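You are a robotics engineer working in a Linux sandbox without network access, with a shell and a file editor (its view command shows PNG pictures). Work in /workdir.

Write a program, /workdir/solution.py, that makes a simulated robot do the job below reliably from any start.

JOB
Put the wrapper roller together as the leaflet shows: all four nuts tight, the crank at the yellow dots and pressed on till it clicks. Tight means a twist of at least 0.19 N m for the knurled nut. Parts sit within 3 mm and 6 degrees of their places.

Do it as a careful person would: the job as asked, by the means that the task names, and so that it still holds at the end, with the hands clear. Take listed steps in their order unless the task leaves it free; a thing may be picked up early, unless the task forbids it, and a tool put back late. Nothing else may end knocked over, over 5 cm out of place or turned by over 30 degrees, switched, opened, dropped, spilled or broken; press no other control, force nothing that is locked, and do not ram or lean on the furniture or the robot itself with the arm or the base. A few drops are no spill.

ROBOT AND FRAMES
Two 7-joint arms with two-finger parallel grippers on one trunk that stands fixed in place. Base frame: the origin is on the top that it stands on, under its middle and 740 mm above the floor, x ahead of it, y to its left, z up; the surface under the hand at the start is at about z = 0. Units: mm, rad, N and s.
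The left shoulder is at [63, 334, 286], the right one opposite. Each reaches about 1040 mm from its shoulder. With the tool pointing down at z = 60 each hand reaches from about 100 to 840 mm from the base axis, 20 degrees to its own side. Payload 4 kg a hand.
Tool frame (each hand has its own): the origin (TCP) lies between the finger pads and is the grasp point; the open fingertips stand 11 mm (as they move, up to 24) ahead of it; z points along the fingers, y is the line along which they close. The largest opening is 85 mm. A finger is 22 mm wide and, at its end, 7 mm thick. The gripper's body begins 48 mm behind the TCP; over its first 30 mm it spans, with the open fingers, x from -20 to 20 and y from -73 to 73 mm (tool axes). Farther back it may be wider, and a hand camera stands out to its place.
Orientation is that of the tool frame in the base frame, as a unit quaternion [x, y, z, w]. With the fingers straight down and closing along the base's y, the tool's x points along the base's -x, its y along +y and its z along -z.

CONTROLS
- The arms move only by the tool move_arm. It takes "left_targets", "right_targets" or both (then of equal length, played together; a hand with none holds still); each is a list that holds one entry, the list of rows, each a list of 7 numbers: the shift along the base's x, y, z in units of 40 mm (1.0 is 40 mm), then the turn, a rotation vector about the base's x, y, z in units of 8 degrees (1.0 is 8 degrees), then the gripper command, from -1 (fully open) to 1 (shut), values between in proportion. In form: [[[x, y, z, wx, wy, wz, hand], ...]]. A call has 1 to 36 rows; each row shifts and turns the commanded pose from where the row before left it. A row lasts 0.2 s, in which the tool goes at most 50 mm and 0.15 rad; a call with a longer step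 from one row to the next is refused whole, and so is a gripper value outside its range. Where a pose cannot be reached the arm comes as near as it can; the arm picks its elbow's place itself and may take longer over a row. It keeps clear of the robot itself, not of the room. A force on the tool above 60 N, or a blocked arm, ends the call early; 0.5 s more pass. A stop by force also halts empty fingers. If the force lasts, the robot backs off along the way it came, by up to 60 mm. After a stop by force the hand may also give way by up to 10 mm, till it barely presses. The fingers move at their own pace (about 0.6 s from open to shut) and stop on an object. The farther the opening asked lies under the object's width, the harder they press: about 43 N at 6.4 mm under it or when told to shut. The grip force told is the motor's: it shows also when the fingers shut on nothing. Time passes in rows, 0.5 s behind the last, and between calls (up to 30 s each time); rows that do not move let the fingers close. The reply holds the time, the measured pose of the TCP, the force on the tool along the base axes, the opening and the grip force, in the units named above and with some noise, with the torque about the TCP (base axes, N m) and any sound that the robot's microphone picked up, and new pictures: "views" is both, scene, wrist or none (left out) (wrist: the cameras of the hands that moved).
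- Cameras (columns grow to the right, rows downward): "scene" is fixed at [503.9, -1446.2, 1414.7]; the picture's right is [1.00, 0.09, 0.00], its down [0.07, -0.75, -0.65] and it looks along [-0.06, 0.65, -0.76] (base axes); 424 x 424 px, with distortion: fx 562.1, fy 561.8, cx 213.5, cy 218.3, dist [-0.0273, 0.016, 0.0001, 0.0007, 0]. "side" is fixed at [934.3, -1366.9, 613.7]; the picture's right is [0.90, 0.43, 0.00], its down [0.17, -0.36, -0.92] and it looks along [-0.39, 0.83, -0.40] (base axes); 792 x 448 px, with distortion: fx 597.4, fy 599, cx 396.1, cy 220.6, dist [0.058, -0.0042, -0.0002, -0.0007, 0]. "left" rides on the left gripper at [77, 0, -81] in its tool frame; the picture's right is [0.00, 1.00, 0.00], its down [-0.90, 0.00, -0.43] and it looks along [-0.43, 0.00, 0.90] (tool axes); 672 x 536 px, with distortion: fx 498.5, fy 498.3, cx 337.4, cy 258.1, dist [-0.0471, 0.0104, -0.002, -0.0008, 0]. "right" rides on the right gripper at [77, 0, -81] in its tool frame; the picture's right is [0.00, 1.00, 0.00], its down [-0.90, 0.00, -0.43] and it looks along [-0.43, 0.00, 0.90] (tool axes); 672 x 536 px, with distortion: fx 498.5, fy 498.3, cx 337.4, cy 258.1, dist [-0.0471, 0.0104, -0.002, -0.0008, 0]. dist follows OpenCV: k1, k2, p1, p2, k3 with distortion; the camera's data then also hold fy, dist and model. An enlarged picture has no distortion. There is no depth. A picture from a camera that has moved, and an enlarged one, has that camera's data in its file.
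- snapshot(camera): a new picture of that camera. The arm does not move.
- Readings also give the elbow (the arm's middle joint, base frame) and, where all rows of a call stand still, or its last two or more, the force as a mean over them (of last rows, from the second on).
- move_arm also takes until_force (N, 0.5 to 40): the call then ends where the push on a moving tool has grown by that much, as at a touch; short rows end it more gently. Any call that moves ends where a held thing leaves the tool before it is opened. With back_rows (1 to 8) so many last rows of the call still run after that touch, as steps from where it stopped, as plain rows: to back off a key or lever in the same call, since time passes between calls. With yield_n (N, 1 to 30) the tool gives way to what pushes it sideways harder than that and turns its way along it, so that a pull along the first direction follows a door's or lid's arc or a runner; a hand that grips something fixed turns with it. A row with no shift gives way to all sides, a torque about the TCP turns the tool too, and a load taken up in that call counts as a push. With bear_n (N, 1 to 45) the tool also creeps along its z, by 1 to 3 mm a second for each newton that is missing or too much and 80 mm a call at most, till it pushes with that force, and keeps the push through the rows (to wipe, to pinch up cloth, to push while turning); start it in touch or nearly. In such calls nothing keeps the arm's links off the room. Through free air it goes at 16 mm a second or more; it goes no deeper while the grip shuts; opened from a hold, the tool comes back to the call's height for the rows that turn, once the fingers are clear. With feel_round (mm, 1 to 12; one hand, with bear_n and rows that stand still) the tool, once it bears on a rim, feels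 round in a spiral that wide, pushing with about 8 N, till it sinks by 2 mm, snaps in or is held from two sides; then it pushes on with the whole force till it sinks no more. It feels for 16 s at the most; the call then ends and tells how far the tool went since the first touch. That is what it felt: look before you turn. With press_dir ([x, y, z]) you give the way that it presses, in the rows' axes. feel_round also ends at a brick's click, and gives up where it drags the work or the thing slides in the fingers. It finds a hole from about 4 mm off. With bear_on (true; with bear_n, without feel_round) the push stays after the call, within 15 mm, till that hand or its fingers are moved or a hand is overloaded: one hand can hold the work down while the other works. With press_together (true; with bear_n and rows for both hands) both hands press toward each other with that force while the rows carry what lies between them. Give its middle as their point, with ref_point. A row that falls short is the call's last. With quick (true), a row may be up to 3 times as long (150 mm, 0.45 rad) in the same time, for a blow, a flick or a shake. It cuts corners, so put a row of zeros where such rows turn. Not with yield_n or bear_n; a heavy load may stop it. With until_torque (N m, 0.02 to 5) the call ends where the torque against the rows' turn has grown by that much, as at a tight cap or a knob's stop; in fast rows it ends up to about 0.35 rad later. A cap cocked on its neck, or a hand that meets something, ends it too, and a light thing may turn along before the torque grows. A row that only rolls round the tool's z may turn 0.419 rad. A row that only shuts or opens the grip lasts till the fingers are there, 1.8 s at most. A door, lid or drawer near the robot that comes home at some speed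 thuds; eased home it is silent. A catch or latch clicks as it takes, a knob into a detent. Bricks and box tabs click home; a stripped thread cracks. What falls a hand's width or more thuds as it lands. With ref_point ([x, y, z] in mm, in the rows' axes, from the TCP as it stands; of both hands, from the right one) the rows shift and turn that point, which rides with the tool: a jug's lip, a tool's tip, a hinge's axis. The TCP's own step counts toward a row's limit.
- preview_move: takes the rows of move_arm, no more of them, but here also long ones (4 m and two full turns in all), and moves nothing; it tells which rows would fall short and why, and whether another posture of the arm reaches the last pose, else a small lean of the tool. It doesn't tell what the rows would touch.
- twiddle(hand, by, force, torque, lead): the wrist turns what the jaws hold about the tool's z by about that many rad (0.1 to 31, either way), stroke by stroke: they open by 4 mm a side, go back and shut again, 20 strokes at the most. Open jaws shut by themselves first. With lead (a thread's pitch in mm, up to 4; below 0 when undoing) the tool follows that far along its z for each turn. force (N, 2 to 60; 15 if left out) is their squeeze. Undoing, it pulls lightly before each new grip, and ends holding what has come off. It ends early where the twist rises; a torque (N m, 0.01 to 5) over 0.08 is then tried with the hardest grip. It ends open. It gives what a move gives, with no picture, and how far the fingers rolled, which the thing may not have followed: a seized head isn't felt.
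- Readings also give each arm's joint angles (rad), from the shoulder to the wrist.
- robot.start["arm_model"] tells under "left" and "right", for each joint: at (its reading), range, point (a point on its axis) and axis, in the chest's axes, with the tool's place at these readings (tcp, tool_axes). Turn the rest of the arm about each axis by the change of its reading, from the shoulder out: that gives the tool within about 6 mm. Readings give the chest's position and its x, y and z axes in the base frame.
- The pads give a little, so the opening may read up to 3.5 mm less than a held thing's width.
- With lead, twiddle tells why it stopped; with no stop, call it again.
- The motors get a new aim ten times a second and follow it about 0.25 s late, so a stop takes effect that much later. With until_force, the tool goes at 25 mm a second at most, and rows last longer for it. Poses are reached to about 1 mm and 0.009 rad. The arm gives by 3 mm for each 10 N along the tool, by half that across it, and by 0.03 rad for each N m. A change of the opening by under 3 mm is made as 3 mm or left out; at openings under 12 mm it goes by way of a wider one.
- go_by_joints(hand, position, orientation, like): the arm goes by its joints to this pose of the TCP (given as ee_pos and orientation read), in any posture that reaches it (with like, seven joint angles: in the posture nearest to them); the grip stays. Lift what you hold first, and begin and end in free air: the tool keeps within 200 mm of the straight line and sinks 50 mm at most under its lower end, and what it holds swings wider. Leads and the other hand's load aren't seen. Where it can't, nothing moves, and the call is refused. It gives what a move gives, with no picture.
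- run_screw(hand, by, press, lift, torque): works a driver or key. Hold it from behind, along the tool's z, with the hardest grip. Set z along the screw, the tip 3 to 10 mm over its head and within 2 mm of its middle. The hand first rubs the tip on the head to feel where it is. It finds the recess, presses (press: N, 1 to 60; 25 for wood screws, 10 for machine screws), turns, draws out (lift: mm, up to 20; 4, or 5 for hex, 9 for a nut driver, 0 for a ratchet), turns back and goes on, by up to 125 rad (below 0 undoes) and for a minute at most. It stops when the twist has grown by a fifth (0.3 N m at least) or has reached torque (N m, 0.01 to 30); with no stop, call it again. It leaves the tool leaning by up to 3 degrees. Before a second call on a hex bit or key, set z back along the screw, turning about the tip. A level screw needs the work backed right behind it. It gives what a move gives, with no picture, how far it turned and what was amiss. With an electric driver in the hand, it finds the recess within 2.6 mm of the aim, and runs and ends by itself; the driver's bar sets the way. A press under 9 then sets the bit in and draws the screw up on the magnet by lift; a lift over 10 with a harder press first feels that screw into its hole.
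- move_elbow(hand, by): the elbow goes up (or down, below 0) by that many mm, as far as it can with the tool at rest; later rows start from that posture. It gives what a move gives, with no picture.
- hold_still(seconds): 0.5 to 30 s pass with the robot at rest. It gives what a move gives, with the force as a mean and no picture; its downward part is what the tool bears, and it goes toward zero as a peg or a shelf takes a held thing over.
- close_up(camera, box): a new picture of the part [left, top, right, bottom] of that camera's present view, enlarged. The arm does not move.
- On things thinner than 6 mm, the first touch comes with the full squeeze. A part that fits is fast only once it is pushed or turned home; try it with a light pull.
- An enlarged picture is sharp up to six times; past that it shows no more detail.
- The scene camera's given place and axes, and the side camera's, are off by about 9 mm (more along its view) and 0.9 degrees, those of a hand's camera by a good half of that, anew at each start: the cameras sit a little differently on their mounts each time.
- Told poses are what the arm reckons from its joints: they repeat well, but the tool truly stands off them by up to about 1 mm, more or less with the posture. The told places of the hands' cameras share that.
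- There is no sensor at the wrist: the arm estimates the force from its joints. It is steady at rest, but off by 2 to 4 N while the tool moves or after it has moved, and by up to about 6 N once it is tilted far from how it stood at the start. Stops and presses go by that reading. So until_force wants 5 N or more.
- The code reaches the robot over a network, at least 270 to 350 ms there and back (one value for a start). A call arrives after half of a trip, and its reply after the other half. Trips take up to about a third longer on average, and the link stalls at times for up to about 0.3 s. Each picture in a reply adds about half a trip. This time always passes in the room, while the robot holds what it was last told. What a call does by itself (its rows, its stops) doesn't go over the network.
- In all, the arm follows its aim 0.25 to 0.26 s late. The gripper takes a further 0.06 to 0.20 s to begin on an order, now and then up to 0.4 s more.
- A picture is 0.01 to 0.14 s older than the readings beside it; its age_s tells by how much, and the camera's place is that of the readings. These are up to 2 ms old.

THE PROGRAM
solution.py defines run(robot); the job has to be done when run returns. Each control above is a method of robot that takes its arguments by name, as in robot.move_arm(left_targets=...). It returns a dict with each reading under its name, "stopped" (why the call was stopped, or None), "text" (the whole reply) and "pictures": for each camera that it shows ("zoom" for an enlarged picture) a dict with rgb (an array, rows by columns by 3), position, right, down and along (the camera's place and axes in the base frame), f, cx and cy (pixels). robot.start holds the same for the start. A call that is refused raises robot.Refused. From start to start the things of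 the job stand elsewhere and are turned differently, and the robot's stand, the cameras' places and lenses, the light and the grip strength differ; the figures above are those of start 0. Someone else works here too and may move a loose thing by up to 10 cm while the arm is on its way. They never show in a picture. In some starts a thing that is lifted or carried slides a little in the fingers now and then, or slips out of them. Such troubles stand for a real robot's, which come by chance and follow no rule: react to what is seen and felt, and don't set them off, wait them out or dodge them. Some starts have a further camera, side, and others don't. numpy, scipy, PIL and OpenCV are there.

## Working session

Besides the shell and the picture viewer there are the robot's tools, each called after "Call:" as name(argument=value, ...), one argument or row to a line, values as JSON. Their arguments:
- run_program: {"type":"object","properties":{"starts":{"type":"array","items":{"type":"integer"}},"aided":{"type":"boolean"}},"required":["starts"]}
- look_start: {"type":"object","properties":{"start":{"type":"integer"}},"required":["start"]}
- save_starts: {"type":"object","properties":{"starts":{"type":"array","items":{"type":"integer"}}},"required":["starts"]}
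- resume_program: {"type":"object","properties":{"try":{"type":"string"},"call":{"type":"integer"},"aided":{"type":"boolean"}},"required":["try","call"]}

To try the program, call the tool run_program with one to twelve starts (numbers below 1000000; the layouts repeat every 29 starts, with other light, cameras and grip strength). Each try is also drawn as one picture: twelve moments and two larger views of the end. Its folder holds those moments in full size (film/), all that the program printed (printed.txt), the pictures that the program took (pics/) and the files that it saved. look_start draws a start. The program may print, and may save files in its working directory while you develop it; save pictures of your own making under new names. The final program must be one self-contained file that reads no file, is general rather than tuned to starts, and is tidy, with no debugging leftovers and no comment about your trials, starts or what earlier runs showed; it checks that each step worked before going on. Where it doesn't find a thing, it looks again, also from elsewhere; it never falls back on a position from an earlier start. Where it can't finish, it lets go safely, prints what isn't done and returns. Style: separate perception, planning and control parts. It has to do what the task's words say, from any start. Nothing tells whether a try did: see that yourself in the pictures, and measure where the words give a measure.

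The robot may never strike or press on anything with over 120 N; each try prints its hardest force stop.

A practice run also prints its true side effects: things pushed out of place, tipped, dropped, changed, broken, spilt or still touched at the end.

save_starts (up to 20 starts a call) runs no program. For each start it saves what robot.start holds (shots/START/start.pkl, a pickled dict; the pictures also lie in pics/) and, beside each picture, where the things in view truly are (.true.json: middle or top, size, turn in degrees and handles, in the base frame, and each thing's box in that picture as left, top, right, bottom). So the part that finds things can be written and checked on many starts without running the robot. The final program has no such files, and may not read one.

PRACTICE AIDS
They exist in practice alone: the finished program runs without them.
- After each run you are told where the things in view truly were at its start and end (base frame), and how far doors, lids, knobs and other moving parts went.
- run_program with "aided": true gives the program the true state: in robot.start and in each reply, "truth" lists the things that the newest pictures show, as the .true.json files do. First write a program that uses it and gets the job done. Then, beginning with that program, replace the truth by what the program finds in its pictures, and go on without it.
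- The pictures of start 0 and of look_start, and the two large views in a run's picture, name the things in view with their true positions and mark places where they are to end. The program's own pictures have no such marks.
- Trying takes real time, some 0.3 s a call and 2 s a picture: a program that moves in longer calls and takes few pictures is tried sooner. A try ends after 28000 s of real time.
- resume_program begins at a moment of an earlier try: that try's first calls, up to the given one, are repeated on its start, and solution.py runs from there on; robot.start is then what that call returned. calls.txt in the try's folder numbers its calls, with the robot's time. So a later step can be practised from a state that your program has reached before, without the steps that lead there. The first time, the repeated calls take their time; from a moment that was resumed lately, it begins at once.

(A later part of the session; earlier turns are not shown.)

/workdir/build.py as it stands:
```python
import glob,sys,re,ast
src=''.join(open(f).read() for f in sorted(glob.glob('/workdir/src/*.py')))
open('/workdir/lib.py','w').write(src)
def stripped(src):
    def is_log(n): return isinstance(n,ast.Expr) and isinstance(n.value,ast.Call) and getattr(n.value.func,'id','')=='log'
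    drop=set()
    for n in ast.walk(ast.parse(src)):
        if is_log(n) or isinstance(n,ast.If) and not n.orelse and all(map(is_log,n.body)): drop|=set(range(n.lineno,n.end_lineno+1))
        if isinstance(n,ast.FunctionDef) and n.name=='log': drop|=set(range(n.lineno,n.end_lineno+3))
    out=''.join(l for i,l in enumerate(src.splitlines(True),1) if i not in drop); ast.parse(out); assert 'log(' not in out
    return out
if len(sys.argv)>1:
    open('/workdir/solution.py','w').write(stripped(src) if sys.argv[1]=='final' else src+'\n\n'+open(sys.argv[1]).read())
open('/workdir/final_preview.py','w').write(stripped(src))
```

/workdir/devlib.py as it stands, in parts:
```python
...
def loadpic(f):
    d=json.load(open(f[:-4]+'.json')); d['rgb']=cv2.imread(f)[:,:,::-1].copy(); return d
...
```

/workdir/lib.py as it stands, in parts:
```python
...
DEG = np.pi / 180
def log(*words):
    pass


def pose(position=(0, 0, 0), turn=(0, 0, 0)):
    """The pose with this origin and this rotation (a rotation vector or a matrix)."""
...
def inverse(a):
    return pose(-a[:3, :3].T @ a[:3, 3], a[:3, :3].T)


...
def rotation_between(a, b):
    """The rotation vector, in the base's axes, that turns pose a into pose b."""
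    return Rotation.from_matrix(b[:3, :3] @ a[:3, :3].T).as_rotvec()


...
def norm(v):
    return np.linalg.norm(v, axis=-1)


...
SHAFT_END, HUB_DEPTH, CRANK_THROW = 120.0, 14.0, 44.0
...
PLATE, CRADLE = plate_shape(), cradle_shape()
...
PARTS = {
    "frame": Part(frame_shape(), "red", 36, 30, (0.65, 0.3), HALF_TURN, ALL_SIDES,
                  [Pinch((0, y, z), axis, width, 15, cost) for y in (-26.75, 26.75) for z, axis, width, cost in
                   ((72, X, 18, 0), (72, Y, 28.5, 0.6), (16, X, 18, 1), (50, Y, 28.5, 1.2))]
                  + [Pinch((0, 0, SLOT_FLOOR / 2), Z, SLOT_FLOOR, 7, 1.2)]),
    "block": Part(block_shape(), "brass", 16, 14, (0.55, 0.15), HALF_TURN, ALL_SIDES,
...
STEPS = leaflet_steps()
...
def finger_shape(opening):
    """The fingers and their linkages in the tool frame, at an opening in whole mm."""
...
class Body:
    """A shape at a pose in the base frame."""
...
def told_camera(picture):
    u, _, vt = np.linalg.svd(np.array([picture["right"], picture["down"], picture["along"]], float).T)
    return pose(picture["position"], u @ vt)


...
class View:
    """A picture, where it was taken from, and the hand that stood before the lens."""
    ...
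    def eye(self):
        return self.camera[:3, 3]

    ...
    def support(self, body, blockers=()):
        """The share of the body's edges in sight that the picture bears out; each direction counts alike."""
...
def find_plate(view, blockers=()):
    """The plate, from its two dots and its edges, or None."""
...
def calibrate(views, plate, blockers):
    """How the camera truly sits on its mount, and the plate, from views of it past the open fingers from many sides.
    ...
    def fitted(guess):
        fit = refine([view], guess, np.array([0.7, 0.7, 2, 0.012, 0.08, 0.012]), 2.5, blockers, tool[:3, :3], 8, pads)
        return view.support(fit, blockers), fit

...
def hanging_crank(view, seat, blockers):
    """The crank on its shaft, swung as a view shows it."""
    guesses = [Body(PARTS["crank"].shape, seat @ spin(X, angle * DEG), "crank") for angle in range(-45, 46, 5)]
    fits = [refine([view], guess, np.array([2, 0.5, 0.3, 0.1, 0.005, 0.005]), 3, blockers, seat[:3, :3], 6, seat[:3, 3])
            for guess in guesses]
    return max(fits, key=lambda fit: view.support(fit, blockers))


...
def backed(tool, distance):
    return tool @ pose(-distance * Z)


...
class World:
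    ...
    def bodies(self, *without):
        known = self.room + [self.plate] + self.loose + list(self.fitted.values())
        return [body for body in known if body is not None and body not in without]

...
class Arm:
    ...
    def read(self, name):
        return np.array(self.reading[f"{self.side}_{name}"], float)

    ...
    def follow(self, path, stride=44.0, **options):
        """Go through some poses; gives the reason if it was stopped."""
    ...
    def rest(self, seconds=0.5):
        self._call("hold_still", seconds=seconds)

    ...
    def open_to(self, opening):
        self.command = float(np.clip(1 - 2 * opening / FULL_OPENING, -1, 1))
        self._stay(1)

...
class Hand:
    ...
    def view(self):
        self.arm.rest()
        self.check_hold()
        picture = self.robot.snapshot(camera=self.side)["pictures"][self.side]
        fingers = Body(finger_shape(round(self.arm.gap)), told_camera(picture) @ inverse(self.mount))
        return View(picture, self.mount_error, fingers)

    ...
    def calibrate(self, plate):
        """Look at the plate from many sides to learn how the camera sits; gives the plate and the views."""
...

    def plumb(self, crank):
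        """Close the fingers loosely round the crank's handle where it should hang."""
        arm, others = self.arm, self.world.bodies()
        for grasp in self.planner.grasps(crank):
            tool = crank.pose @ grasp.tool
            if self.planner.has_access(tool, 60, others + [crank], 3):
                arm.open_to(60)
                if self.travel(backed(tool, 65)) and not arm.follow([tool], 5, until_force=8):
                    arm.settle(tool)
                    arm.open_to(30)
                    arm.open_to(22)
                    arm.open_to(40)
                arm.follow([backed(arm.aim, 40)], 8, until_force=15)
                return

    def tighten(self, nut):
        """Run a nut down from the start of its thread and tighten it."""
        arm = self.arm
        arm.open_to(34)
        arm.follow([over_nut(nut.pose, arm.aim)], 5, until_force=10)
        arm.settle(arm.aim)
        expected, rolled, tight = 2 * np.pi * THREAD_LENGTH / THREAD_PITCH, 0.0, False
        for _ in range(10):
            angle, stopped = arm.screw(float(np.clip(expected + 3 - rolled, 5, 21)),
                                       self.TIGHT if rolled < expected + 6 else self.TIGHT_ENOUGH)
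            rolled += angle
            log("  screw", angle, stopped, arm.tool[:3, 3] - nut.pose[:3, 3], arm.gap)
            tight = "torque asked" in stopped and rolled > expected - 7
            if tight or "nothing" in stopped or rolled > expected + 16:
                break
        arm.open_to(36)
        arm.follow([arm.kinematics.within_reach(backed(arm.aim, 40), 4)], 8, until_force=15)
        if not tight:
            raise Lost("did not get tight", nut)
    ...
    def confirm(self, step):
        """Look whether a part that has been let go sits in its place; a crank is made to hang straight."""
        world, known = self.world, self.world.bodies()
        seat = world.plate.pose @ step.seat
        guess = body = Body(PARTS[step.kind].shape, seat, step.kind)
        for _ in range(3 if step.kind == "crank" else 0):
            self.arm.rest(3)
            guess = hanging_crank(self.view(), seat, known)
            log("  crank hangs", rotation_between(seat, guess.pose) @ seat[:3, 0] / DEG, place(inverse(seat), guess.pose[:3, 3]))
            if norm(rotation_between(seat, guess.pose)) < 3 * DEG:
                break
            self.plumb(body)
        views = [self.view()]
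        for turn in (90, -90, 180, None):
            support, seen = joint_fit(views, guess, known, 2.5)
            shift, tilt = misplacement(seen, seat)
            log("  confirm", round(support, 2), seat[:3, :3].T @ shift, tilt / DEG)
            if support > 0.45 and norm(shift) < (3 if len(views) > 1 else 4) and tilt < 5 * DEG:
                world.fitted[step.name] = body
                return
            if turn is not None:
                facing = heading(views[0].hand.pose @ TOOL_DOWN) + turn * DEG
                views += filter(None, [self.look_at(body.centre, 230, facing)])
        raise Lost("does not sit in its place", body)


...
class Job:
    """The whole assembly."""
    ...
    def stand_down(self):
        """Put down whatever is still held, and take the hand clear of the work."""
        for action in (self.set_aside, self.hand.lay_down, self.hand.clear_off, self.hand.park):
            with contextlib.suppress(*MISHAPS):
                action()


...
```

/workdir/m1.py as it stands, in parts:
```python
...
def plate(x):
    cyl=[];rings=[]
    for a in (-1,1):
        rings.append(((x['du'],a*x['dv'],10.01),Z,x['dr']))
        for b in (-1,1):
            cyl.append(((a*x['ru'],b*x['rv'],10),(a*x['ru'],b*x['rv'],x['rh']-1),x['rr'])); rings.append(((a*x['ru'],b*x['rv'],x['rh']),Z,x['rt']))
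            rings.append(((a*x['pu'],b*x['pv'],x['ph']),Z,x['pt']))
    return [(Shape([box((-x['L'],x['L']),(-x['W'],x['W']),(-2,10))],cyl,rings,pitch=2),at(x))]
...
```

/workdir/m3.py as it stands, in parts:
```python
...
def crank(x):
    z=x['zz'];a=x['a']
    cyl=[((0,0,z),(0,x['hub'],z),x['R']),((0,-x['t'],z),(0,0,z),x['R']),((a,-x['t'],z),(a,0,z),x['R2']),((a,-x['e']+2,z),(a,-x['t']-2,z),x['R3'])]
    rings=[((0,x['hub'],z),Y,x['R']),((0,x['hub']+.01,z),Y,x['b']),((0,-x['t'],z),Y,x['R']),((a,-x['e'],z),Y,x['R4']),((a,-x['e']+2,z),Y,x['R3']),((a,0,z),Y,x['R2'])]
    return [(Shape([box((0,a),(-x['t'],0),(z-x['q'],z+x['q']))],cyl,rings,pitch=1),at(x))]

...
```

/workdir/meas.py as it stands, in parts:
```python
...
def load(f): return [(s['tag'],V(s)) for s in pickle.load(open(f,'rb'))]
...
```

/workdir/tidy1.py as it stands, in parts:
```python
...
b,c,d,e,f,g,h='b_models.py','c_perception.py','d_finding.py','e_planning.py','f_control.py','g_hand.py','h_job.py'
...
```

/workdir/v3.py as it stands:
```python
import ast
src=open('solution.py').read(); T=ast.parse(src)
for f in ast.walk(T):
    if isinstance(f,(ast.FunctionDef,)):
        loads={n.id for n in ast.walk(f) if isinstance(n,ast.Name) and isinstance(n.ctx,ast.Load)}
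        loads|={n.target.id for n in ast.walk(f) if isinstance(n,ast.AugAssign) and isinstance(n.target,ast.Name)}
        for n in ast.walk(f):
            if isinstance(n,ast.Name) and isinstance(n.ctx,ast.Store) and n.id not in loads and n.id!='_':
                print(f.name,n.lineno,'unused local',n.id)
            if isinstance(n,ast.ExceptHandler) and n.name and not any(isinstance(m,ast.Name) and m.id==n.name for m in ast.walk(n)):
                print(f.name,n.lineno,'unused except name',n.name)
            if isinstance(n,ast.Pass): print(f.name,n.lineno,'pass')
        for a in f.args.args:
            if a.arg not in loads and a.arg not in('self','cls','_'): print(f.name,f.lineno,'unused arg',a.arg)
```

```bash
cd /workdir && python3 - <<'E'
p='src/g_hand.py'; s=open(p).read()
def sub(a,b):
    global s
    assert s.count(a)==1,a; s=s.replace(a,b)
sub('''    def plumb(self, crank):
        """Close the fingers loosely round the crank's handle where it should hang."""
''','''    def plumb(self, crank, past):
        """Close the fingers loosely round the crank's handle where it should hang, and push it that far past."""
''')
sub('''                    arm.open_to(22)
                    arm.open_to(40)
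                arm.follow([backed(arm.aim, 40)], 8, until_force=15)
                return
''','''                    arm.open_to(22)
                    if past:
                        arm.follow([pose(past * crank.pose[:3, 1]) @ arm.aim] * 3, 2, until_force=10)
                    arm.open_to(40)
                arm.follow([backed(arm.aim, 40)], 8, until_force=15)
                return

    def hang_straight(self, crank):
        """Swing the crank to plumb, and farther past it each time that it swings back; gives it as last seen."""
        seat, aside, past = crank.pose, 0.0, 0.0
        for tries_left in range(6, -1, -1):
            self.arm.rest(3)
            seen = hanging_crank(self.view(), seat, self.world.bodies())
            log("  crank hangs", rotation_between(seat, seen.pose) @ seat[:3, 0] / DEG, "after", past)
            if norm(rotation_between(seat, seen.pose)) < 3 * DEG:
                return seen
            before, aside = aside, -CRANK_THROW * seen.pose[:3, 2] @ seat[:3, 1]
            past = float(np.clip(past - aside, -20, 20)) if aside * before > 0 else 0.0
            if tries_left:
                self.plumb(crank, past)
        print("The crank could not be made to hang straight.")
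        return seen
''')
a=s.index('        guess = body = Body(PARTS[step.kind].shape, seat, step.kind)\n'); b=s.index('        views = [self.view()]\n        for turn in (90, -90, 180, None)')
s=s[:a]+'''        body = Body(PARTS[step.kind].shape, seat, step.kind)
        guess = self.hang_straight(body) if step.kind == "crank" else body
'''+s[b:]
open(p,'w').write(s)
E
cat > x_crank.py <<'E'
def run(robot):
    import pickle
    now = robot.hold_still(seconds=0.5)
    first = pickle.load(open('/workdir/shots/77/start.pkl', 'rb'))
    class Proxy:
        start = first
        def __getattr__(self, name): return getattr(robot, name)
    job = Job(Proxy())
    hand, world = job.right, job.world
    hand.arm.reading = now; hand.arm.aim = hand.arm.tool
    world.plate = Body(PLATE, pose((392.5, -279.25, 0), (0, 0, -45 * DEG)), "plate")
    for step in STEPS[:-1]:
        world.fitted[step.name] = Body(PARTS[step.kind].shape, world.plate.pose @ step.seat, step.kind)
    hand.mount_error, world.plate = pickle.load(open('/workdir/cal77.pkl', 'rb'))[0], Body(PLATE, pickle.load(open('/workdir/cal77.pkl', 'rb'))[1], "plate")
    hand.calibrated = True
    hand.confirm(STEPS[-1])
    print("fitted", "crank" in world.fitted)
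    robot.hold_still(seconds=30); hand.view()
    job.stand_down()
E
python3 build.py x_crank.py && cat > v6.py <<'E'
from devlib import *
first=pickle.load(open('shots/77/start.pkl','rb'))
class R: start=first
job=Job(R()); h=job.right
vs=[]
for f in sorted(glob.glob('runs/060_start77/pics/*_right.png'))[1:8]:
    p=loadpic(f); vs.append(View(p,np.eye(4),Body(finger_shape(85),told_camera(p)@inverse(h.mount))))
pl=find_plate(vs[0],job.world.room)
err,pl=calibrate(vs[1:],pl,[])
print(err,pl.pose,[round(v.support(pl,[]),2) for v in vs[1:]])
pickle.dump((err,pl.pose),open('cal77.pkl','wb'))
E
export OMP_NUM_THREADS=1 OPENBLAS_NUM_THREADS=1; python3 v6.py; grep -n -A4 "^def log" lib.py; grep -n "Body(PLATE" lib.py
```

```text
[[ 1.    0.01 -0.01 -4.23]
 [-0.01  1.    0.    0.36]
 [ 0.01 -0.    1.    2.32]
 [ 0.    0.    0.    1.  ]] [[   0.71    0.71    0.    393.5 ]
 [  -0.71    0.71    0.   -279.5 ]
 [   0.      0.      1.      0.14]
 [   0.      0.      0.      1.  ]] [0.9, 0.84, 0.82, 0.82, 0.92, 0.76]
26:def log(*words):
27-    pass
28-
29-
30-def pose(position=(0, 0, 0), turn=(0, 0, 0)):
725:            guess = Body(PLATE, pose((first + second) / 2 - place(turn, DOTS.mean(0))) @ turn, "plate")
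```

```bash
cd /workdir && sed -i '1i def log(*w): print(*w)\n' x_crank.py && python3 build.py x_crank.py && tail -24 solution.py | head -6
```

```text
        print(f"Not done: {', '.join(undone)}." if undone else "The wrapper roller is put together.")


def log(*w): print(*w)

def run(robot):
```

Call:
resume_program(
  try="060_start77",
  call=870,
)

```text
start 77: the program ran to its end; ended at 2359 s after 56 calls; force stops 0; side effects: none; picture: runs/063_start77/film.png
truly, at the start (base frame, mm): side frame middle [230.0, -209.0, 44.0], turned -42.0 degrees; bridge bar middle [102.0, -61.0, 6.0], turned 102.0 degrees; bearing block middle [228.0, -87.0, 17.0], turned 84.0 degrees; bearing block middle [305.0, -152.0, 17.0], turned -165.0 degrees; dough ramp middle [346.0, -18.0, 29.0], turned 150.0 degrees; side frame middle [330.0, -414.0, 44.0], turned -40.0 degrees; bridge bar middle [388.0, -513.0, 6.0], turned 110.0 degrees; bearing block middle [562.0, -427.0, 17.0], turned 78.0 degrees; bearing block middle [804.0, -294.0, 17.0], turned 64.0 degrees; dough ramp middle [501.0, -564.0, 29.0], turned -115.0 degrees; drive roller middle [526.0, -218.0, 29.0], turned 46.0 degrees; pressure roller middle [567.0, -161.0, 29.0], turned 46.0 degrees; knurled nut middle [135.0, -218.0, 7.0], turned 146.0 degrees; knurled nut middle [128.0, -154.0, 7.0], turned -91.0 degrees; knurled nut middle [653.0, -440.0, 7.0], turned 110.0 degrees; knurled nut middle [573.0, -488.0, 7.0], turned 51.0 degrees
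truly, at the end (base frame, mm): side frame middle [333.0, -219.0, 58.0], turned -45.0 degrees; bridge bar middle [332.0, -219.0, 108.0], turned 135.0 degrees; bearing block middle [332.0, -219.0, 85.0], turned -45.0 degrees; dough ramp middle [432.0, -240.0, 43.0], turned 135.0 degrees; side frame middle [453.0, -340.0, 58.0], turned -45.0 degrees; bridge bar middle [453.0, -340.0, 108.0], turned 135.0 degrees; bearing block middle [453.0, -340.0, 52.0], turned 135.0 degrees; bearing block middle [453.0, -340.0, 85.0], turned -45.0 degrees; dough ramp middle [353.0, -318.0, 43.0], turned -45.0 degrees; drive roller middle [397.0, -285.0, 62.0], turned -135.0 degrees; pressure roller middle [389.0, -276.0, 95.0], turned 45.0 degrees; knurled nut middle [354.0, -198.0, 121.0], turned 50.0 degrees; knurled nut middle [311.0, -240.0, 121.0], turned -167.0 degrees; knurled nut middle [431.0, -361.0, 121.0], turned 29.0 degrees; knurled nut middle [474.0, -318.0, 121.0], turned 33.0 degrees; crank middle [490.0, -377.0, 40.0], turned 46.0 degrees
  crank hangs 9.163872924965341 after 0.0
  crank hangs 8.386151673860399 after 0.0
  crank hangs 3.355034324976466 after -6.417069248046611
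  crank hangs 1.3396096336300738 after -8.992016919723172
  confirm 0.68 [ 0.70935597 -0.54180146  0.29794259] 0.8732117921653129
fitted True
```

```bash
cd /workdir && python3 build.py final && diff final_v10.py solution.py; python3 v3.py; python3 unused.py; awk 'length>120' solution.py | wc -l; grep -c "pickle\|open(\|log(" solution.py; python3 -c "import solution"; cp -r src src_v11; cp solution.py final_v11.py
```

```text
2241,2242c2241,2242
<     def plumb(self, crank):
<         """Close the fingers loosely round the crank's handle where it should hang."""
---
>     def plumb(self, crank, past):
>         """Close the fingers loosely round the crank's handle where it should hang, and push it that far past."""
2251a2252,2253
>                     if past:
>                         arm.follow([pose(past * crank.pose[:3, 1]) @ arm.aim] * 3, 2, until_force=10)
2255a2258,2272
>     def hang_straight(self, crank):
>         """Swing the crank to plumb, and farther past it each time that it swings back; gives it as last seen."""
>         seat, aside, past = crank.pose, 0.0, 0.0
>         for tries_left in range(6, -1, -1):
>             self.arm.rest(3)
>             seen = hanging_crank(self.view(), seat, self.world.bodies())
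>             if norm(rotation_between(seat, seen.pose)) < 3 * DEG:
>                 return seen
>             before, aside = aside, -CRANK_THROW * seen.pose[:3, 2] @ seat[:3, 1]
>             past = float(np.clip(past - aside, -20, 20)) if aside * before > 0 else 0.0
>             if tries_left:
>                 self.plumb(crank, past)
>         print("The crank could not be made to hang straight.")
>         return seen
> 
2310,2316c2327,2328
<         guess = body = Body(PARTS[step.kind].shape, seat, step.kind)
<         for _ in range(3 if step.kind == "crank" else 0):
<             self.arm.rest(3)
<             guess = hanging_crank(self.view(), seat, known)
<             if norm(rotation_between(seat, guess.pose)) < 3 * DEG:
<                 break
<             self.plumb(body)
---
>         body = Body(PARTS[step.kind].shape, seat, step.kind)
>         guess = self.hang_straight(body) if step.kind == "crank" else body
unused def run
0
0
```

Call:
run_program(
  starts=[85,86,87,88,89,90,91,92,93,94,95,96],
)

```text
start 85: the program ran to its end; ended at 2160 s after 863 calls; force stops 0; side effects: none; picture: runs/064_start85/film.png
truly, at the start (base frame, mm): side frame middle [212.0, -201.0, 44.0], turned -47.0 degrees; bridge bar middle [81.0, -212.0, 6.0], turned -60.0 degrees; bearing block middle [176.0, -148.0, 17.0], turned -26.0 degrees; bearing block middle [358.0, 50.0, 17.0], turned 146.0 degrees; dough ramp middle [198.0, -52.0, 29.0], turned -73.0 degrees; side frame middle [388.0, -439.0, 44.0], turned -49.0 degrees; bridge bar middle [273.0, -352.0, 6.0], turned 48.0 degrees; bearing block middle [511.0, -473.0, 17.0], turned -78.0 degrees; bearing block middle [781.0, -228.0, 17.0], turned -132.0 degrees; dough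 ramp middle [520.0, -346.0, 29.0], turned -40.0 degrees; drive roller middle [450.0, -146.0, 29.0], turned 40.0 degrees; pressure roller middle [497.0, -93.0, 29.0], turned 40.0 degrees; knurled nut middle [14.0, -90.0, 7.0], turned 35.0 degrees; knurled nut middle [245.0, 43.0, 7.0], turned 33.0 degrees; knurled nut middle [500.0, -561.0, 7.0], turned 50.0 degrees; knurled nut middle [422.0, -507.0, 7.0], turned 67.0 degrees
truly, at the end (base frame, mm): side frame middle [297.0, -185.0, 58.0], turned -45.0 degrees; bridge bar middle [298.0, -184.0, 108.0], turned -45.0 degrees; bearing block middle [297.0, -184.0, 85.0], turned -45.0 degrees; bearing block middle [297.0, -184.0, 52.0], turned 135.0 degrees; dough ramp middle [396.0, -205.0, 43.0], turned 135.0 degrees; side frame middle [418.0, -304.0, 58.0], turned 135.0 degrees; bridge bar middle [417.0, -305.0, 108.0], turned -45.0 degrees; bearing block middle [418.0, -304.0, 52.0], turned -45.0 degrees; bearing block middle [418.0, -304.0, 85.0], turned 135.0 degrees; dough ramp middle [318.0, -284.0, 43.0], turned -45.0 degrees; drive roller middle [363.0, -249.0, 62.0], turned -135.0 degrees; pressure roller middle [354.0, -241.0, 95.0], turned 46.0 degrees; knurled nut middle [318.0, -163.0, 121.0], turned 5.0 degrees; knurled nut middle [276.0, -205.0, 121.0], turned 74.0 degrees; knurled nut middle [396.0, -325.0, 121.0], turned 92.0 degrees; knurled nut middle [438.0, -283.0, 121.0], turned -12.0 degrees
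Setback with the lower plain block: the block slipped out of the fingers.
Setback with the dotted front nut: the nut slipped out of the fingers.
Setback with the crank: the crank slipped out of the fingers.
The wrapper roller is put together.

start 86: the program ran to its end; ended at 2417 s after 992 calls; force stops 0; side effects: none; picture: runs/064_start86/film.png
truly, at the start (base frame, mm): side frame middle [147.0, -98.0, 44.0], turned -58.0 degrees; bridge bar middle [207.0, -408.0, 6.0], turned 144.0 degrees; bearing block middle [272.0, 73.0, 17.0], turned 50.0 degrees; bearing block middle [80.0, -244.0, 17.0], turned 114.0 degrees; dough ramp middle [194.0, 28.0, 29.0], turned 163.0 degrees; side frame middle [305.0, -438.0, 44.0], turned -48.0 degrees; bridge bar middle [439.0, -402.0, 6.0], turned 21.0 degrees; bearing block middle [686.0, -336.0, 17.0], turned 169.0 degrees; bearing block middle [422.0, -499.0, 17.0], turned 19.0 degrees; dough ramp middle [496.0, -333.0, 29.0], turned -29.0 degrees; drive roller middle [385.0, -148.0, 29.0], turned 48.0 degrees; pressure roller middle [425.0, -90.0, 29.0], turned 48.0 degrees; knurled nut middle [55.0, -190.0, 7.0], turned -42.0 degrees; knurled nut middle [100.0, -26.0, 7.0], turned 116.0 degrees; knurled nut middle [445.0, -568.0, 7.0], turned 177.0 degrees; knurled nut middle [563.0, -437.0, 7.0], turned -152.0 degrees
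truly, at the end (base frame, mm): side frame middle [226.0, -184.0, 58.0], turned -45.0 degrees; bridge bar middle [347.0, -303.0, 108.0], turned 136.0 degrees; bearing block middle [225.0, -184.0, 52.0], turned -45.0 degrees; bearing block middle [347.0, -304.0, 85.0], turned 135.0 degrees; dough ramp middle [325.0, -205.0, 43.0], turned 135.0 degrees; side frame middle [346.0, -304.0, 58.0], turned -45.0 degrees; bridge bar middle [227.0, -183.0, 108.0], turned 135.0 degrees; bearing block middle [226.0, -183.0, 85.0], turned 135.0 degrees; bearing block middle [346.0, -304.0, 52.0], turned 135.0 degrees; dough ramp middle [248.0, -283.0, 43.0], turned -45.0 degrees; drive roller middle [291.0, -248.0, 62.0], turned -135.0 degrees; pressure roller middle [283.0, -240.0, 95.0], turned 45.0 degrees; knurled nut middle [247.0, -163.0, 121.0], turned 102.0 degrees; knurled nut middle [205.0, -205.0, 121.0], turned 45.0 degrees; knurled nut middle [368.0, -283.0, 121.0], turned 88.0 degrees; knurled nut middle [325.0, -325.0, 121.0], turned 58.0 degrees
Setback with the plain frame: the frame slipped out of the fingers.
Setback with the lower plain block: the block lies otherwise than thought.
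Setback with the drive roller: the drive roller slipped out of the fingers.
Setback with the upper plain block: the block was missed by the fingers.
Setback with the plain front nut: the nut slipped out of the fingers.
Setback with the plain back nut: the nut was left to find its rest.
Setback with the plain back nut: the nut was left to find its rest.
The wrapper roller is put together.

start 87: the program ran to its end; ended at 1961 s after 746 calls; force stops 0; side effects: none; picture: runs/064_start87/film.png
truly, at the start (base frame, mm): side frame middle [199.0, -267.0, 44.0], turned -66.0 degrees; bridge bar middle [250.0, -425.0, 6.0], turned 71.0 degrees; bearing block middle [234.0, 2.0, 17.0], turned 18.0 degrees; bearing block middle [334.0, 26.0, 17.0], turned -132.0 degrees; dough ramp middle [299.0, -93.0, 29.0], turned 23.0 degrees; side frame middle [461.0, -403.0, 44.0], turned -42.0 degrees; bridge bar middle [335.0, -475.0, 6.0], turned -105.0 degrees; bearing block middle [854.0, -282.0, 17.0], turned -141.0 degrees; bearing block middle [592.0, -487.0, 17.0], turned 48.0 degrees; dough ramp middle [572.0, -368.0, 29.0], turned -56.0 degrees; drive roller middle [492.0, -183.0, 29.0], turned 44.0 degrees; pressure roller middle [536.0, -127.0, 29.0], turned 44.0 degrees; knurled nut middle [187.0, -174.0, 7.0], turned -84.0 degrees; knurled nut middle [76.0, -40.0, 7.0], turned -166.0 degrees; knurled nut middle [558.0, -576.0, 7.0], turned 87.0 degrees; knurled nut middle [460.0, -558.0, 7.0], turned 43.0 degrees
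truly, at the end (base frame, mm): side frame middle [333.0, -219.0, 58.0], turned -45.0 degrees; bridge bar middle [452.0, -340.0, 108.0], turned -45.0 degrees; bearing block middle [333.0, -219.0, 85.0], turned -45.0 degrees; bearing block middle [333.0, -219.0, 52.0], turned 135.0 degrees; dough ramp middle [354.0, -318.0, 43.0], turned -45.0 degrees; side frame middle [452.0, -341.0, 58.0], turned 135.0 degrees; bridge bar middle [333.0, -219.0, 108.0], turned -45.0 degrees; bearing block middle [453.0, -340.0, 85.0], turned -45.0 degrees; bearing block middle [453.0, -341.0, 52.0], turned 135.0 degrees; dough ramp middle [431.0, -240.0, 43.0], turned 135.0 degrees; drive roller middle [397.0, -284.0, 62.0], turned -135.0 degrees; pressure roller middle [389.0, -276.0, 95.0], turned 45.0 degrees; knurled nut middle [311.0, -240.0, 121.0], turned -157.0 degrees; knurled nut middle [354.0, -198.0, 121.0], turned 119.0 degrees; knurled nut middle [474.0, -318.0, 121.0], turned 23.0 degrees; knurled nut middle [431.0, -361.0, 121.0], turned -42.0 degrees
The wrapper roller is put together.

start 88: the program ran to its end; ended at 1957 s after 759 calls; force stops 0; side effects: none; picture: runs/064_start88/film.png
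truly, at the start (base frame, mm): side frame middle [185.0, -221.0, 44.0], turned -51.0 degrees; bridge bar middle [263.0, -385.0, 6.0], turned -4.0 degrees; bearing block middle [211.0, -57.0, 17.0], turned -107.0 degrees; bearing block middle [35.0, -235.0, 17.0], turned 72.0 degrees; dough ramp middle [309.0, 7.0, 29.0], turned 40.0 degrees; side frame middle [500.0, -383.0, 44.0], turned -78.0 degrees; bridge bar middle [490.0, -489.0, 6.0], turned 125.0 degrees; bearing block middle [585.0, -355.0, 17.0], turned -147.0 degrees; bearing block middle [630.0, -252.0, 17.0], turned 48.0 degrees; dough ramp middle [550.0, -602.0, 29.0], turned -131.0 degrees; drive roller middle [460.0, -153.0, 29.0], turned 48.0 degrees; pressure roller middle [499.0, -94.0, 29.0], turned 48.0 degrees; knurled nut middle [67.0, -147.0, 7.0], turned 62.0 degrees; knurled nut middle [221.0, -133.0, 7.0], turned 168.0 degrees; knurled nut middle [438.0, -473.0, 7.0], turned -66.0 degrees; knurled nut middle [671.0, -382.0, 7.0], turned 59.0 degrees
truly, at the end (base frame, mm): side frame middle [298.0, -183.0, 58.0], turned -45.0 degrees; bridge bar middle [417.0, -304.0, 108.0], turned -45.0 degrees; bearing block middle [297.0, -183.0, 52.0], turned 135.0 degrees; bearing block middle [297.0, -183.0, 85.0], turned 135.0 degrees; dough ramp middle [396.0, -205.0, 43.0], turned 135.0 degrees; side frame middle [418.0, -304.0, 58.0], turned -45.0 degrees; bridge bar middle [297.0, -184.0, 108.0], turned 135.0 degrees; bearing block middle [418.0, -304.0, 85.0], turned 135.0 degrees; bearing block middle [418.0, -304.0, 52.0], turned -45.0 degrees; dough ramp middle [319.0, -283.0, 43.0], turned -45.0 degrees; drive roller middle [363.0, -248.0, 62.0], turned -135.0 degrees; pressure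 roller middle [354.0, -240.0, 95.0], turned 45.0 degrees; knurled nut middle [318.0, -163.0, 121.0], turned -29.0 degrees; knurled nut middle [276.0, -205.0, 121.0], turned 73.0 degrees; knurled nut middle [396.0, -325.0, 121.0], turned -146.0 degrees; knurled nut middle [438.0, -283.0, 121.0], turned 32.0 degrees
Setback with the plain bar: the bar was missed by the fingers.
The wrapper roller is put together.

start 89: the program ran to its end; ended at 2108 s after 799 calls; force stops 0; side effects: none; picture: runs/064_start89/film.png
truly, at the start (base frame, mm): side frame middle [228.0, -485.0, 44.0], turned -52.0 degrees; bridge bar middle [86.0, -443.0, 6.0], turned -119.0 degrees; bearing block middle [192.0, -441.0, 17.0], turned -13.0 degrees; bearing block middle [394.0, -137.0, 17.0], turned -23.0 degrees; dough ramp middle [208.0, -262.0, 29.0], turned -62.0 degrees; side frame middle [319.0, -569.0, 44.0], turned -27.0 degrees; bridge bar middle [396.0, -673.0, 6.0], turned -81.0 degrees; bearing block middle [633.0, -392.0, 17.0], turned 150.0 degrees; bearing block middle [452.0, -607.0, 17.0], turned 154.0 degrees; dough ramp middle [615.0, -515.0, 29.0], turned 104.0 degrees; drive roller middle [476.0, -313.0, 29.0], turned 46.0 degrees; pressure roller middle [517.0, -256.0, 29.0], turned 46.0 degrees; knurled nut middle [75.0, -187.0, 7.0], turned -121.0 degrees; knurled nut middle [207.0, -31.0, 7.0], turned 170.0 degrees; knurled nut middle [476.0, -717.0, 7.0], turned 112.0 degrees; knurled nut middle [518.0, -691.0, 7.0], turned -137.0 degrees
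truly, at the end (base frame, mm): side frame middle [298.0, -325.0, 58.0], turned -45.0 degrees; bridge bar middle [297.0, -325.0, 108.0], turned -45.0 degrees; bearing block middle [297.0, -325.0, 85.0], turned 135.0 degrees; bearing block middle [297.0, -325.0, 52.0], turned -45.0 degrees; dough ramp middle [396.0, -346.0, 43.0], turned 135.0 degrees; side frame middle [417.0, -445.0, 58.0], turned 135.0 degrees; bridge bar middle [417.0, -445.0, 108.0], turned 135.0 degrees; bearing block middle [417.0, -445.0, 52.0], turned -45.0 degrees; bearing block middle [417.0, -445.0, 85.0], turned -45.0 degrees; dough ramp middle [318.0, -424.0, 43.0], turned -45.0 degrees; drive roller middle [363.0, -390.0, 62.0], turned -135.0 degrees; pressure roller middle [354.0, -381.0, 95.0], turned 45.0 degrees; knurled nut middle [318.0, -304.0, 121.0], turned -59.0 degrees; knurled nut middle [276.0, -347.0, 121.0], turned -33.0 degrees; knurled nut middle [396.0, -467.0, 121.0], turned 43.0 degrees; knurled nut middle [438.0, -424.0, 121.0], turned 130.0 degrees
Setback with the plain back nut: the nut slipped out of the fingers.
Setback with the front ramp: the ramp slipped out of the fingers.
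Setback with the back ramp: the ramp slipped out of the fingers.
The wrapper roller is put together.

start 90: the program ran to its end; ended at 1981 s after 774 calls; force stops 0; side effects: none; picture: runs/064_start90/film.png
truly, at the start (base frame, mm): side frame middle [232.0, -142.0, 44.0], turned -41.0 degrees; bridge bar middle [235.0, -16.0, 6.0], turned -76.0 degrees; bearing block middle [221.0, -367.0, 17.0], turned 21.0 degrees; bearing block middle [94.0, -178.0, 17.0], turned 47.0 degrees; dough ramp middle [308.0, 57.0, 29.0], turned 136.0 degrees; side frame middle [447.0, -418.0, 44.0], turned -75.0 degrees; bridge bar middle [399.0, -515.0, 6.0], turned -142.0 degrees; bearing block middle [601.0, -247.0, 17.0], turned 76.0 degrees; bearing block middle [623.0, -373.0, 17.0], turned 86.0 degrees; dough ramp middle [530.0, -368.0, 29.0], turned -50.0 degrees; drive roller middle [458.0, -151.0, 29.0], turned 45.0 degrees; pressure roller middle [500.0, -94.0, 29.0], turned 45.0 degrees; knurled nut middle [207.0, -93.0, 7.0], turned -67.0 degrees; knurled nut middle [137.0, 49.0, 7.0], turned 128.0 degrees; knurled nut middle [458.0, -506.0, 7.0], turned -114.0 degrees; knurled nut middle [606.0, -478.0, 7.0], turned -59.0 degrees
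truly, at the end (base frame, mm): side frame middle [297.0, -184.0, 58.0], turned -45.0 degrees; bridge bar middle [297.0, -184.0, 108.0], turned -45.0 degrees; bearing block middle [418.0, -304.0, 85.0], turned 135.0 degrees; bearing block middle [296.0, -184.0, 52.0], turned -45.0 degrees; dough ramp middle [396.0, -205.0, 43.0], turned 135.0 degrees; side frame middle [417.0, -304.0, 58.0], turned -45.0 degrees; bridge bar middle [417.0, -304.0, 108.0], turned -44.0 degrees; bearing block middle [297.0, -183.0, 85.0], turned 135.0 degrees; bearing block middle [417.0, -304.0, 52.0], turned 135.0 degrees; dough ramp middle [319.0, -283.0, 43.0], turned -45.0 degrees; drive roller middle [362.0, -248.0, 62.0], turned -135.0 degrees; pressure roller middle [354.0, -240.0, 95.0], turned 45.0 degrees; knurled nut middle [318.0, -162.0, 121.0], turned -163.0 degrees; knurled nut middle [276.0, -205.0, 121.0], turned 146.0 degrees; knurled nut middle [396.0, -325.0, 121.0], turned 149.0 degrees; knurled nut middle [438.0, -283.0, 121.0], turned -149.0 degrees
Setback with the lower plain block: the block was missed by the fingers.
The wrapper roller is put together.

start 91: the program ran to its end; ended at 2052 s after 781 calls; force stops 0; side effects: none; picture: runs/064_start91/film.png
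truly, at the start (base frame, mm): side frame middle [245.0, -152.0, 44.0], turned -53.0 degrees; bridge bar middle [305.0, 52.0, 6.0], turned -168.0 degrees; bearing block middle [200.0, -278.0, 17.0], turned 80.0 degrees; bearing block middle [167.0, -84.0, 17.0], turned -2.0 degrees; dough ramp middle [281.0, -17.0, 29.0], turned -44.0 degrees; side frame middle [495.0, -389.0, 44.0], turned -45.0 degrees; bridge bar middle [486.0, -305.0, 6.0], turned -51.0 degrees; bearing block middle [327.0, -410.0, 17.0], turned 67.0 degrees; bearing block middle [577.0, -315.0, 17.0], turned -132.0 degrees; dough ramp middle [704.0, -400.0, 29.0], turned -134.0 degrees; drive roller middle [448.0, -143.0, 29.0], turned 51.0 degrees; pressure roller middle [484.0, -83.0, 29.0], turned 51.0 degrees; knurled nut middle [114.0, -172.0, 7.0], turned 79.0 degrees; knurled nut middle [240.0, -89.0, 7.0], turned -118.0 degrees; knurled nut middle [476.0, -473.0, 7.0], turned 27.0 degrees; knurled nut middle [485.0, -546.0, 7.0], turned -100.0 degrees
truly, at the end (base frame, mm): side frame middle [297.0, -183.0, 58.0], turned -45.0 degrees; bridge bar middle [297.0, -183.0, 108.0], turned 135.0 degrees; bearing block middle [296.0, -183.0, 85.0], turned 135.0 degrees; bearing block middle [296.0, -183.0, 52.0], turned -45.0 degrees; dough ramp middle [318.0, -284.0, 43.0], turned -45.0 degrees; side frame middle [417.0, -304.0, 58.0], turned -45.0 degrees; bridge bar middle [416.0, -304.0, 108.0], turned 135.0 degrees; bearing block middle [417.0, -304.0, 85.0], turned 135.0 degrees; bearing block middle [417.0, -304.0, 52.0], turned -45.0 degrees; dough ramp middle [396.0, -206.0, 43.0], turned 135.0 degrees; drive roller middle [361.0, -248.0, 62.0], turned -135.0 degrees; pressure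 roller middle [353.0, -240.0, 95.0], turned 46.0 degrees; knurled nut middle [318.0, -163.0, 121.0], turned -17.0 degrees; knurled nut middle [276.0, -205.0, 121.0], turned -102.0 degrees; knurled nut middle [438.0, -283.0, 121.0], turned -68.0 degrees; knurled nut middle [396.0, -326.0, 121.0], turned -172.0 degrees
Setback with the lower dotted block: the block slipped out of the fingers.
Setback with the plain bar: the bar slipped out of the fingers.
Setback with the crank: the crank slipped out of the fingers.
The wrapper roller is put together.

start 92: the program ran to its end; ended at 2160 s after 836 calls; force stops 0; side effects: none; picture: runs/064_start92/film.png
truly, at the start (base frame, mm): side frame middle [228.0, -135.0, 44.0], turned -47.0 degrees; bridge bar middle [83.0, -208.0, 6.0], turned -127.0 degrees; bearing block middle [137.0, -280.0, 17.0], turned -6.0 degrees; bearing block middle [204.0, -30.0, 17.0], turned 148.0 degrees; dough ramp middle [287.0, -6.0, 29.0], turned -41.0 degrees; side frame middle [458.0, -415.0, 44.0], turned -54.0 degrees; bridge bar middle [332.0, -412.0, 6.0], turned -128.0 degrees; bearing block middle [595.0, -255.0, 17.0], turned 43.0 degrees; bearing block middle [760.0, -272.0, 17.0], turned 140.0 degrees; dough ramp middle [563.0, -343.0, 29.0], turned -25.0 degrees; drive roller middle [449.0, -136.0, 29.0], turned 44.0 degrees; pressure roller middle [492.0, -80.0, 29.0], turned 44.0 degrees; knurled nut middle [3.0, -211.0, 7.0], turned 158.0 degrees; knurled nut middle [194.0, 129.0, 7.0], turned -52.0 degrees; knurled nut middle [461.0, -598.0, 7.0], turned -149.0 degrees; knurled nut middle [526.0, -455.0, 7.0], turned -16.0 degrees
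truly, at the end (base frame, mm): side frame middle [298.0, -183.0, 58.0], turned -45.0 degrees; bridge bar middle [297.0, -184.0, 108.0], turned -45.0 degrees; bearing block middle [297.0, -183.0, 85.0], turned 135.0 degrees; bearing block middle [297.0, -183.0, 52.0], turned 135.0 degrees; dough ramp middle [318.0, -283.0, 43.0], turned -45.0 degrees; side frame middle [418.0, -304.0, 58.0], turned -45.0 degrees; bridge bar middle [417.0, -305.0, 108.0], turned -46.0 degrees; bearing block middle [418.0, -304.0, 52.0], turned -45.0 degrees; bearing block middle [417.0, -304.0, 85.0], turned 135.0 degrees; dough ramp middle [396.0, -205.0, 43.0], turned 135.0 degrees; drive roller middle [363.0, -248.0, 62.0], turned -135.0 degrees; pressure roller middle [354.0, -241.0, 95.0], turned 45.0 degrees; knurled nut middle [318.0, -163.0, 121.0], turned 76.0 degrees; knurled nut middle [276.0, -205.0, 121.0], turned -38.0 degrees; knurled nut middle [396.0, -325.0, 121.0], turned 121.0 degrees; knurled nut middle [438.0, -283.0, 121.0], turned -89.0 degrees
Setback with the plain bar: the bar slipped out of the fingers.
The crank could not be made to hang straight.
The wrapper roller is put together.

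start 93: the program ran to its end; ended at 2061 s after 818 calls; force stops 0; side effects: none; picture: runs/064_start93/film.png
truly, at the start (base frame, mm): side frame middle [220.0, -189.0, 44.0], turned -38.0 degrees; bridge bar middle [174.0, -114.0, 6.0], turned -47.0 degrees; bearing block middle [68.0, -211.0, 17.0], turned -110.0 degrees; bearing block middle [93.0, -16.0, 17.0], turned 153.0 degrees; dough ramp middle [322.0, 4.0, 29.0], turned 179.0 degrees; side frame middle [445.0, -403.0, 44.0], turned -77.0 degrees; bridge bar middle [538.0, -476.0, 6.0], turned -106.0 degrees; bearing block middle [189.0, -280.0, 17.0], turned 65.0 degrees; bearing block middle [686.0, -417.0, 17.0], turned 136.0 degrees; dough ramp middle [580.0, -296.0, 29.0], turned -129.0 degrees; drive roller middle [458.0, -151.0, 29.0], turned 45.0 degrees; pressure roller middle [500.0, -94.0, 29.0], turned 45.0 degrees; knurled nut middle [129.0, -190.0, 7.0], turned -147.0 degrees; knurled nut middle [172.0, 0.0, 7.0], turned -103.0 degrees; knurled nut middle [430.0, -644.0, 7.0], turned 35.0 degrees; knurled nut middle [643.0, -450.0, 7.0], turned 23.0 degrees
truly, at the end (base frame, mm): side frame middle [297.0, -184.0, 58.0], turned -45.0 degrees; bridge bar middle [297.0, -184.0, 108.0], turned -45.0 degrees; bearing block middle [296.0, -184.0, 85.0], turned 135.0 degrees; bearing block middle [296.0, -183.0, 52.0], turned -45.0 degrees; dough ramp middle [318.0, -283.0, 43.0], turned -45.0 degrees; side frame middle [417.0, -304.0, 58.0], turned -45.0 degrees; bridge bar middle [417.0, -304.0, 108.0], turned -45.0 degrees; bearing block middle [417.0, -304.0, 52.0], turned -45.0 degrees; bearing block middle [417.0, -304.0, 85.0], turned -45.0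 degrees; dough ramp middle [396.0, -205.0, 43.0], turned 135.0 degrees; drive roller middle [362.0, -248.0, 62.0], turned -135.0 degrees; pressure roller middle [354.0, -241.0, 95.0], turned 45.0 degrees; knurled nut middle [318.0, -163.0, 121.0], turned 127.0 degrees; knurled nut middle [276.0, -205.0, 121.0], turned 26.0 degrees; knurled nut middle [396.0, -325.0, 121.0], turned 40.0 degrees; knurled nut middle [438.0, -283.0, 121.0], turned -62.0 degrees
Setback with the upper plain block: the block is not where it was.
The wrapper roller is put together.

start 94: the program ran to its end; ended at 2009 s after 770 calls; force stops 0; side effects: none; picture: runs/064_start94/film.png
truly, at the start (base frame, mm): side frame middle [195.0, -123.0, 44.0], turned -62.0 degrees; bridge bar middle [190.0, -320.0, 6.0], turned 21.0 degrees; bearing block middle [360.0, -23.0, 17.0], turned 26.0 degrees; bearing block middle [176.0, -59.0, 17.0], turned 40.0 degrees; dough ramp middle [200.0, 115.0, 29.0], turned 108.0 degrees; side frame middle [408.0, -384.0, 44.0], turned -45.0 degrees; bridge bar middle [574.0, -581.0, 6.0], turned -164.0 degrees; bearing block middle [413.0, -443.0, 17.0], turned 44.0 degrees; bearing block middle [493.0, -364.0, 17.0], turned -106.0 degrees; dough ramp middle [583.0, -279.0, 29.0], turned -125.0 degrees; drive roller middle [457.0, -149.0, 29.0], turned 45.0 degrees; pressure roller middle [499.0, -92.0, 29.0], turned 45.0 degrees; knurled nut middle [91.0, -226.0, 7.0], turned 89.0 degrees; knurled nut middle [112.0, 38.0, 7.0], turned 87.0 degrees; knurled nut middle [556.0, -419.0, 7.0], turned 90.0 degrees; knurled nut middle [534.0, -512.0, 7.0], turned 29.0 degrees
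truly, at the end (base frame, mm): side frame middle [297.0, -183.0, 58.0], turned -45.0 degrees; bridge bar middle [297.0, -185.0, 108.0], turned 135.0 degrees; bearing block middle [297.0, -183.0, 52.0], turned -45.0 degrees; bearing block middle [297.0, -183.0, 85.0], turned -45.0 degrees; dough ramp middle [318.0, -283.0, 43.0], turned -45.0 degrees; side frame middle [417.0, -304.0, 58.0], turned 135.0 degrees; bridge bar middle [418.0, -304.0, 108.0], turned -45.0 degrees; bearing block middle [418.0, -304.0, 85.0], turned 135.0 degrees; bearing block middle [418.0, -304.0, 52.0], turned -45.0 degrees; dough ramp middle [397.0, -205.0, 43.0], turned 135.0 degrees; drive roller middle [362.0, -248.0, 62.0], turned -135.0 degrees; pressure roller middle [354.0, -240.0, 95.0], turned 45.0 degrees; knurled nut middle [318.0, -163.0, 121.0], turned 8.0 degrees; knurled nut middle [276.0, -205.0, 121.0], turned 28.0 degrees; knurled nut middle [439.0, -283.0, 121.0], turned 6.0 degrees; knurled nut middle [396.0, -325.0, 121.0], turned -44.0 degrees
Setback with the dotted frame: the frame slipped out of the fingers.
Setback with the crank: the crank slipped out of the fingers.
The wrapper roller is put together.

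start 95: the program ran to its end; ended at 2302 s after 894 calls; force stops 0; side effects: none; picture: runs/064_start95/film.png
truly, at the start (base frame, mm): side frame middle [210.0, -183.0, 44.0], turned -44.0 degrees; bridge bar middle [244.0, -100.0, 6.0], turned -147.0 degrees; bearing block middle [148.0, -174.0, 17.0], turned 141.0 degrees; bearing block middle [107.0, -15.0, 17.0], turned -131.0 degrees; dough ramp middle [305.0, 20.0, 29.0], turned 173.0 degrees; side frame middle [328.0, -423.0, 44.0], turned -82.0 degrees; bridge bar middle [373.0, -623.0, 6.0], turned 30.0 degrees; bearing block middle [457.0, -357.0, 17.0], turned 171.0 degrees; bearing block middle [331.0, -541.0, 17.0], turned -31.0 degrees; dough ramp middle [626.0, -371.0, 29.0], turned 155.0 degrees; drive roller middle [475.0, -168.0, 29.0], turned 41.0 degrees; pressure roller middle [520.0, -114.0, 29.0], turned 41.0 degrees; knurled nut middle [88.0, -194.0, 7.0], turned 136.0 degrees; knurled nut middle [99.0, -146.0, 7.0], turned -51.0 degrees; knurled nut middle [439.0, -566.0, 7.0], turned 114.0 degrees; knurled nut middle [546.0, -499.0, 7.0], turned 7.0 degrees
truly, at the end (base frame, mm): side frame middle [297.0, -183.0, 58.0], turned -45.0 degrees; bridge bar middle [298.0, -184.0, 108.0], turned 135.0 degrees; bearing block middle [417.0, -304.0, 52.0], turned -45.0 degrees; bearing block middle [296.0, -183.0, 52.0], turned -45.0 degrees; dough ramp middle [318.0, -283.0, 43.0], turned -45.0 degrees; side frame middle [418.0, -304.0, 58.0], turned -45.0 degrees; bridge bar middle [418.0, -304.0, 108.0], turned 135.0 degrees; bearing block middle [418.0, -304.0, 85.0], turned 135.0 degrees; bearing block middle [296.0, -183.0, 85.0], turned 135.0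 degrees; dough ramp middle [396.0, -205.0, 43.0], turned 135.0 degrees; drive roller middle [361.0, -249.0, 62.0], turned -135.0 degrees; pressure roller middle [354.0, -241.0, 95.0], turned 46.0 degrees; knurled nut middle [318.0, -163.0, 121.0], turned 68.0 degrees; knurled nut middle [276.0, -205.0, 121.0], turned -132.0 degrees; knurled nut middle [396.0, -325.0, 121.0], turned 98.0 degrees; knurled nut middle [438.0, -283.0, 121.0], turned -75.0 degrees
Setback with the lower plain block: the block slipped out of the fingers.
Setback with the plain bar: the bar slipped out of the fingers.
Setback with the front ramp: the ramp slipped out of the fingers.
The wrapper roller is put together.

start 96: the program ran to its end; ended at 2291 s after 904 calls; force stops 0; side effects: none; picture: runs/064_start96/film.png
truly, at the start (base frame, mm): side frame middle [235.0, -148.0, 44.0], turned -56.0 degrees; bridge bar middle [298.0, -28.0, 6.0], turned -150.0 degrees; bearing block middle [172.0, -310.0, 17.0], turned 29.0 degrees; bearing block middle [42.0, -105.0, 17.0], turned 117.0 degrees; dough ramp middle [62.0, -208.0, 29.0], turned 43.0 degrees; side frame middle [416.0, -461.0, 44.0], turned -25.0 degrees; bridge bar middle [750.0, -279.0, 6.0], turned -119.0 degrees; bearing block middle [506.0, -600.0, 17.0], turned 112.0 degrees; bearing block middle [318.0, -520.0, 17.0], turned 118.0 degrees; dough ramp middle [552.0, -312.0, 29.0], turned 58.0 degrees; drive roller middle [414.0, -188.0, 29.0], turned 47.0 degrees; pressure roller middle [454.0, -130.0, 29.0], turned 47.0 degrees; knurled nut middle [167.0, -124.0, 7.0], turned -101.0 degrees; knurled nut middle [220.0, 3.0, 7.0], turned -173.0 degrees; knurled nut middle [288.0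, -616.0, 7.0], turned -62.0 degrees; knurled nut middle [619.0, -489.0, 7.0], turned 43.0 degrees
truly, at the end (base frame, mm): side frame middle [261.0, -219.0, 58.0], turned -45.0 degrees; bridge bar middle [261.0, -219.0, 108.0], turned -45.0 degrees; bearing block middle [260.0, -219.0, 52.0], turned -45.0 degrees; bearing block middle [261.0, -218.0, 85.0], turned -45.0 degrees; dough ramp middle [361.0, -240.0, 43.0], turned 135.0 degrees; side frame middle [382.0, -339.0, 58.0], turned -45.0 degrees; bridge bar middle [382.0, -339.0, 108.0], turned -45.0 degrees; bearing block middle [382.0, -340.0, 52.0], turned -45.0 degrees; bearing block middle [382.0, -339.0, 85.0], turned 135.0 degrees; dough ramp middle [283.0, -319.0, 43.0], turned -45.0 degrees; drive roller middle [326.0, -284.0, 62.0], turned -135.0 degrees; pressure roller middle [318.0, -276.0, 95.0], turned 45.0 degrees; knurled nut middle [283.0, -198.0, 121.0], turned 168.0 degrees; knurled nut middle [240.0, -240.0, 121.0], turned 10.0 degrees; knurled nut middle [360.0, -361.0, 121.0], turned -119.0 degrees; knurled nut middle [403.0, -318.0, 121.0], turned 19.0 degrees
Setback with the upper dotted block: the block slipped out of the fingers.
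Setback with the upper dotted block: the block was left to find its rest.
Setback with the dotted bar: the bar can't be gripped where it lies.
Setback with the dotted bar: the bar can't be gripped where it lies.
Setback with the plain front nut: the nut lies otherwise than thought.
The wrapper roller is put together.
```

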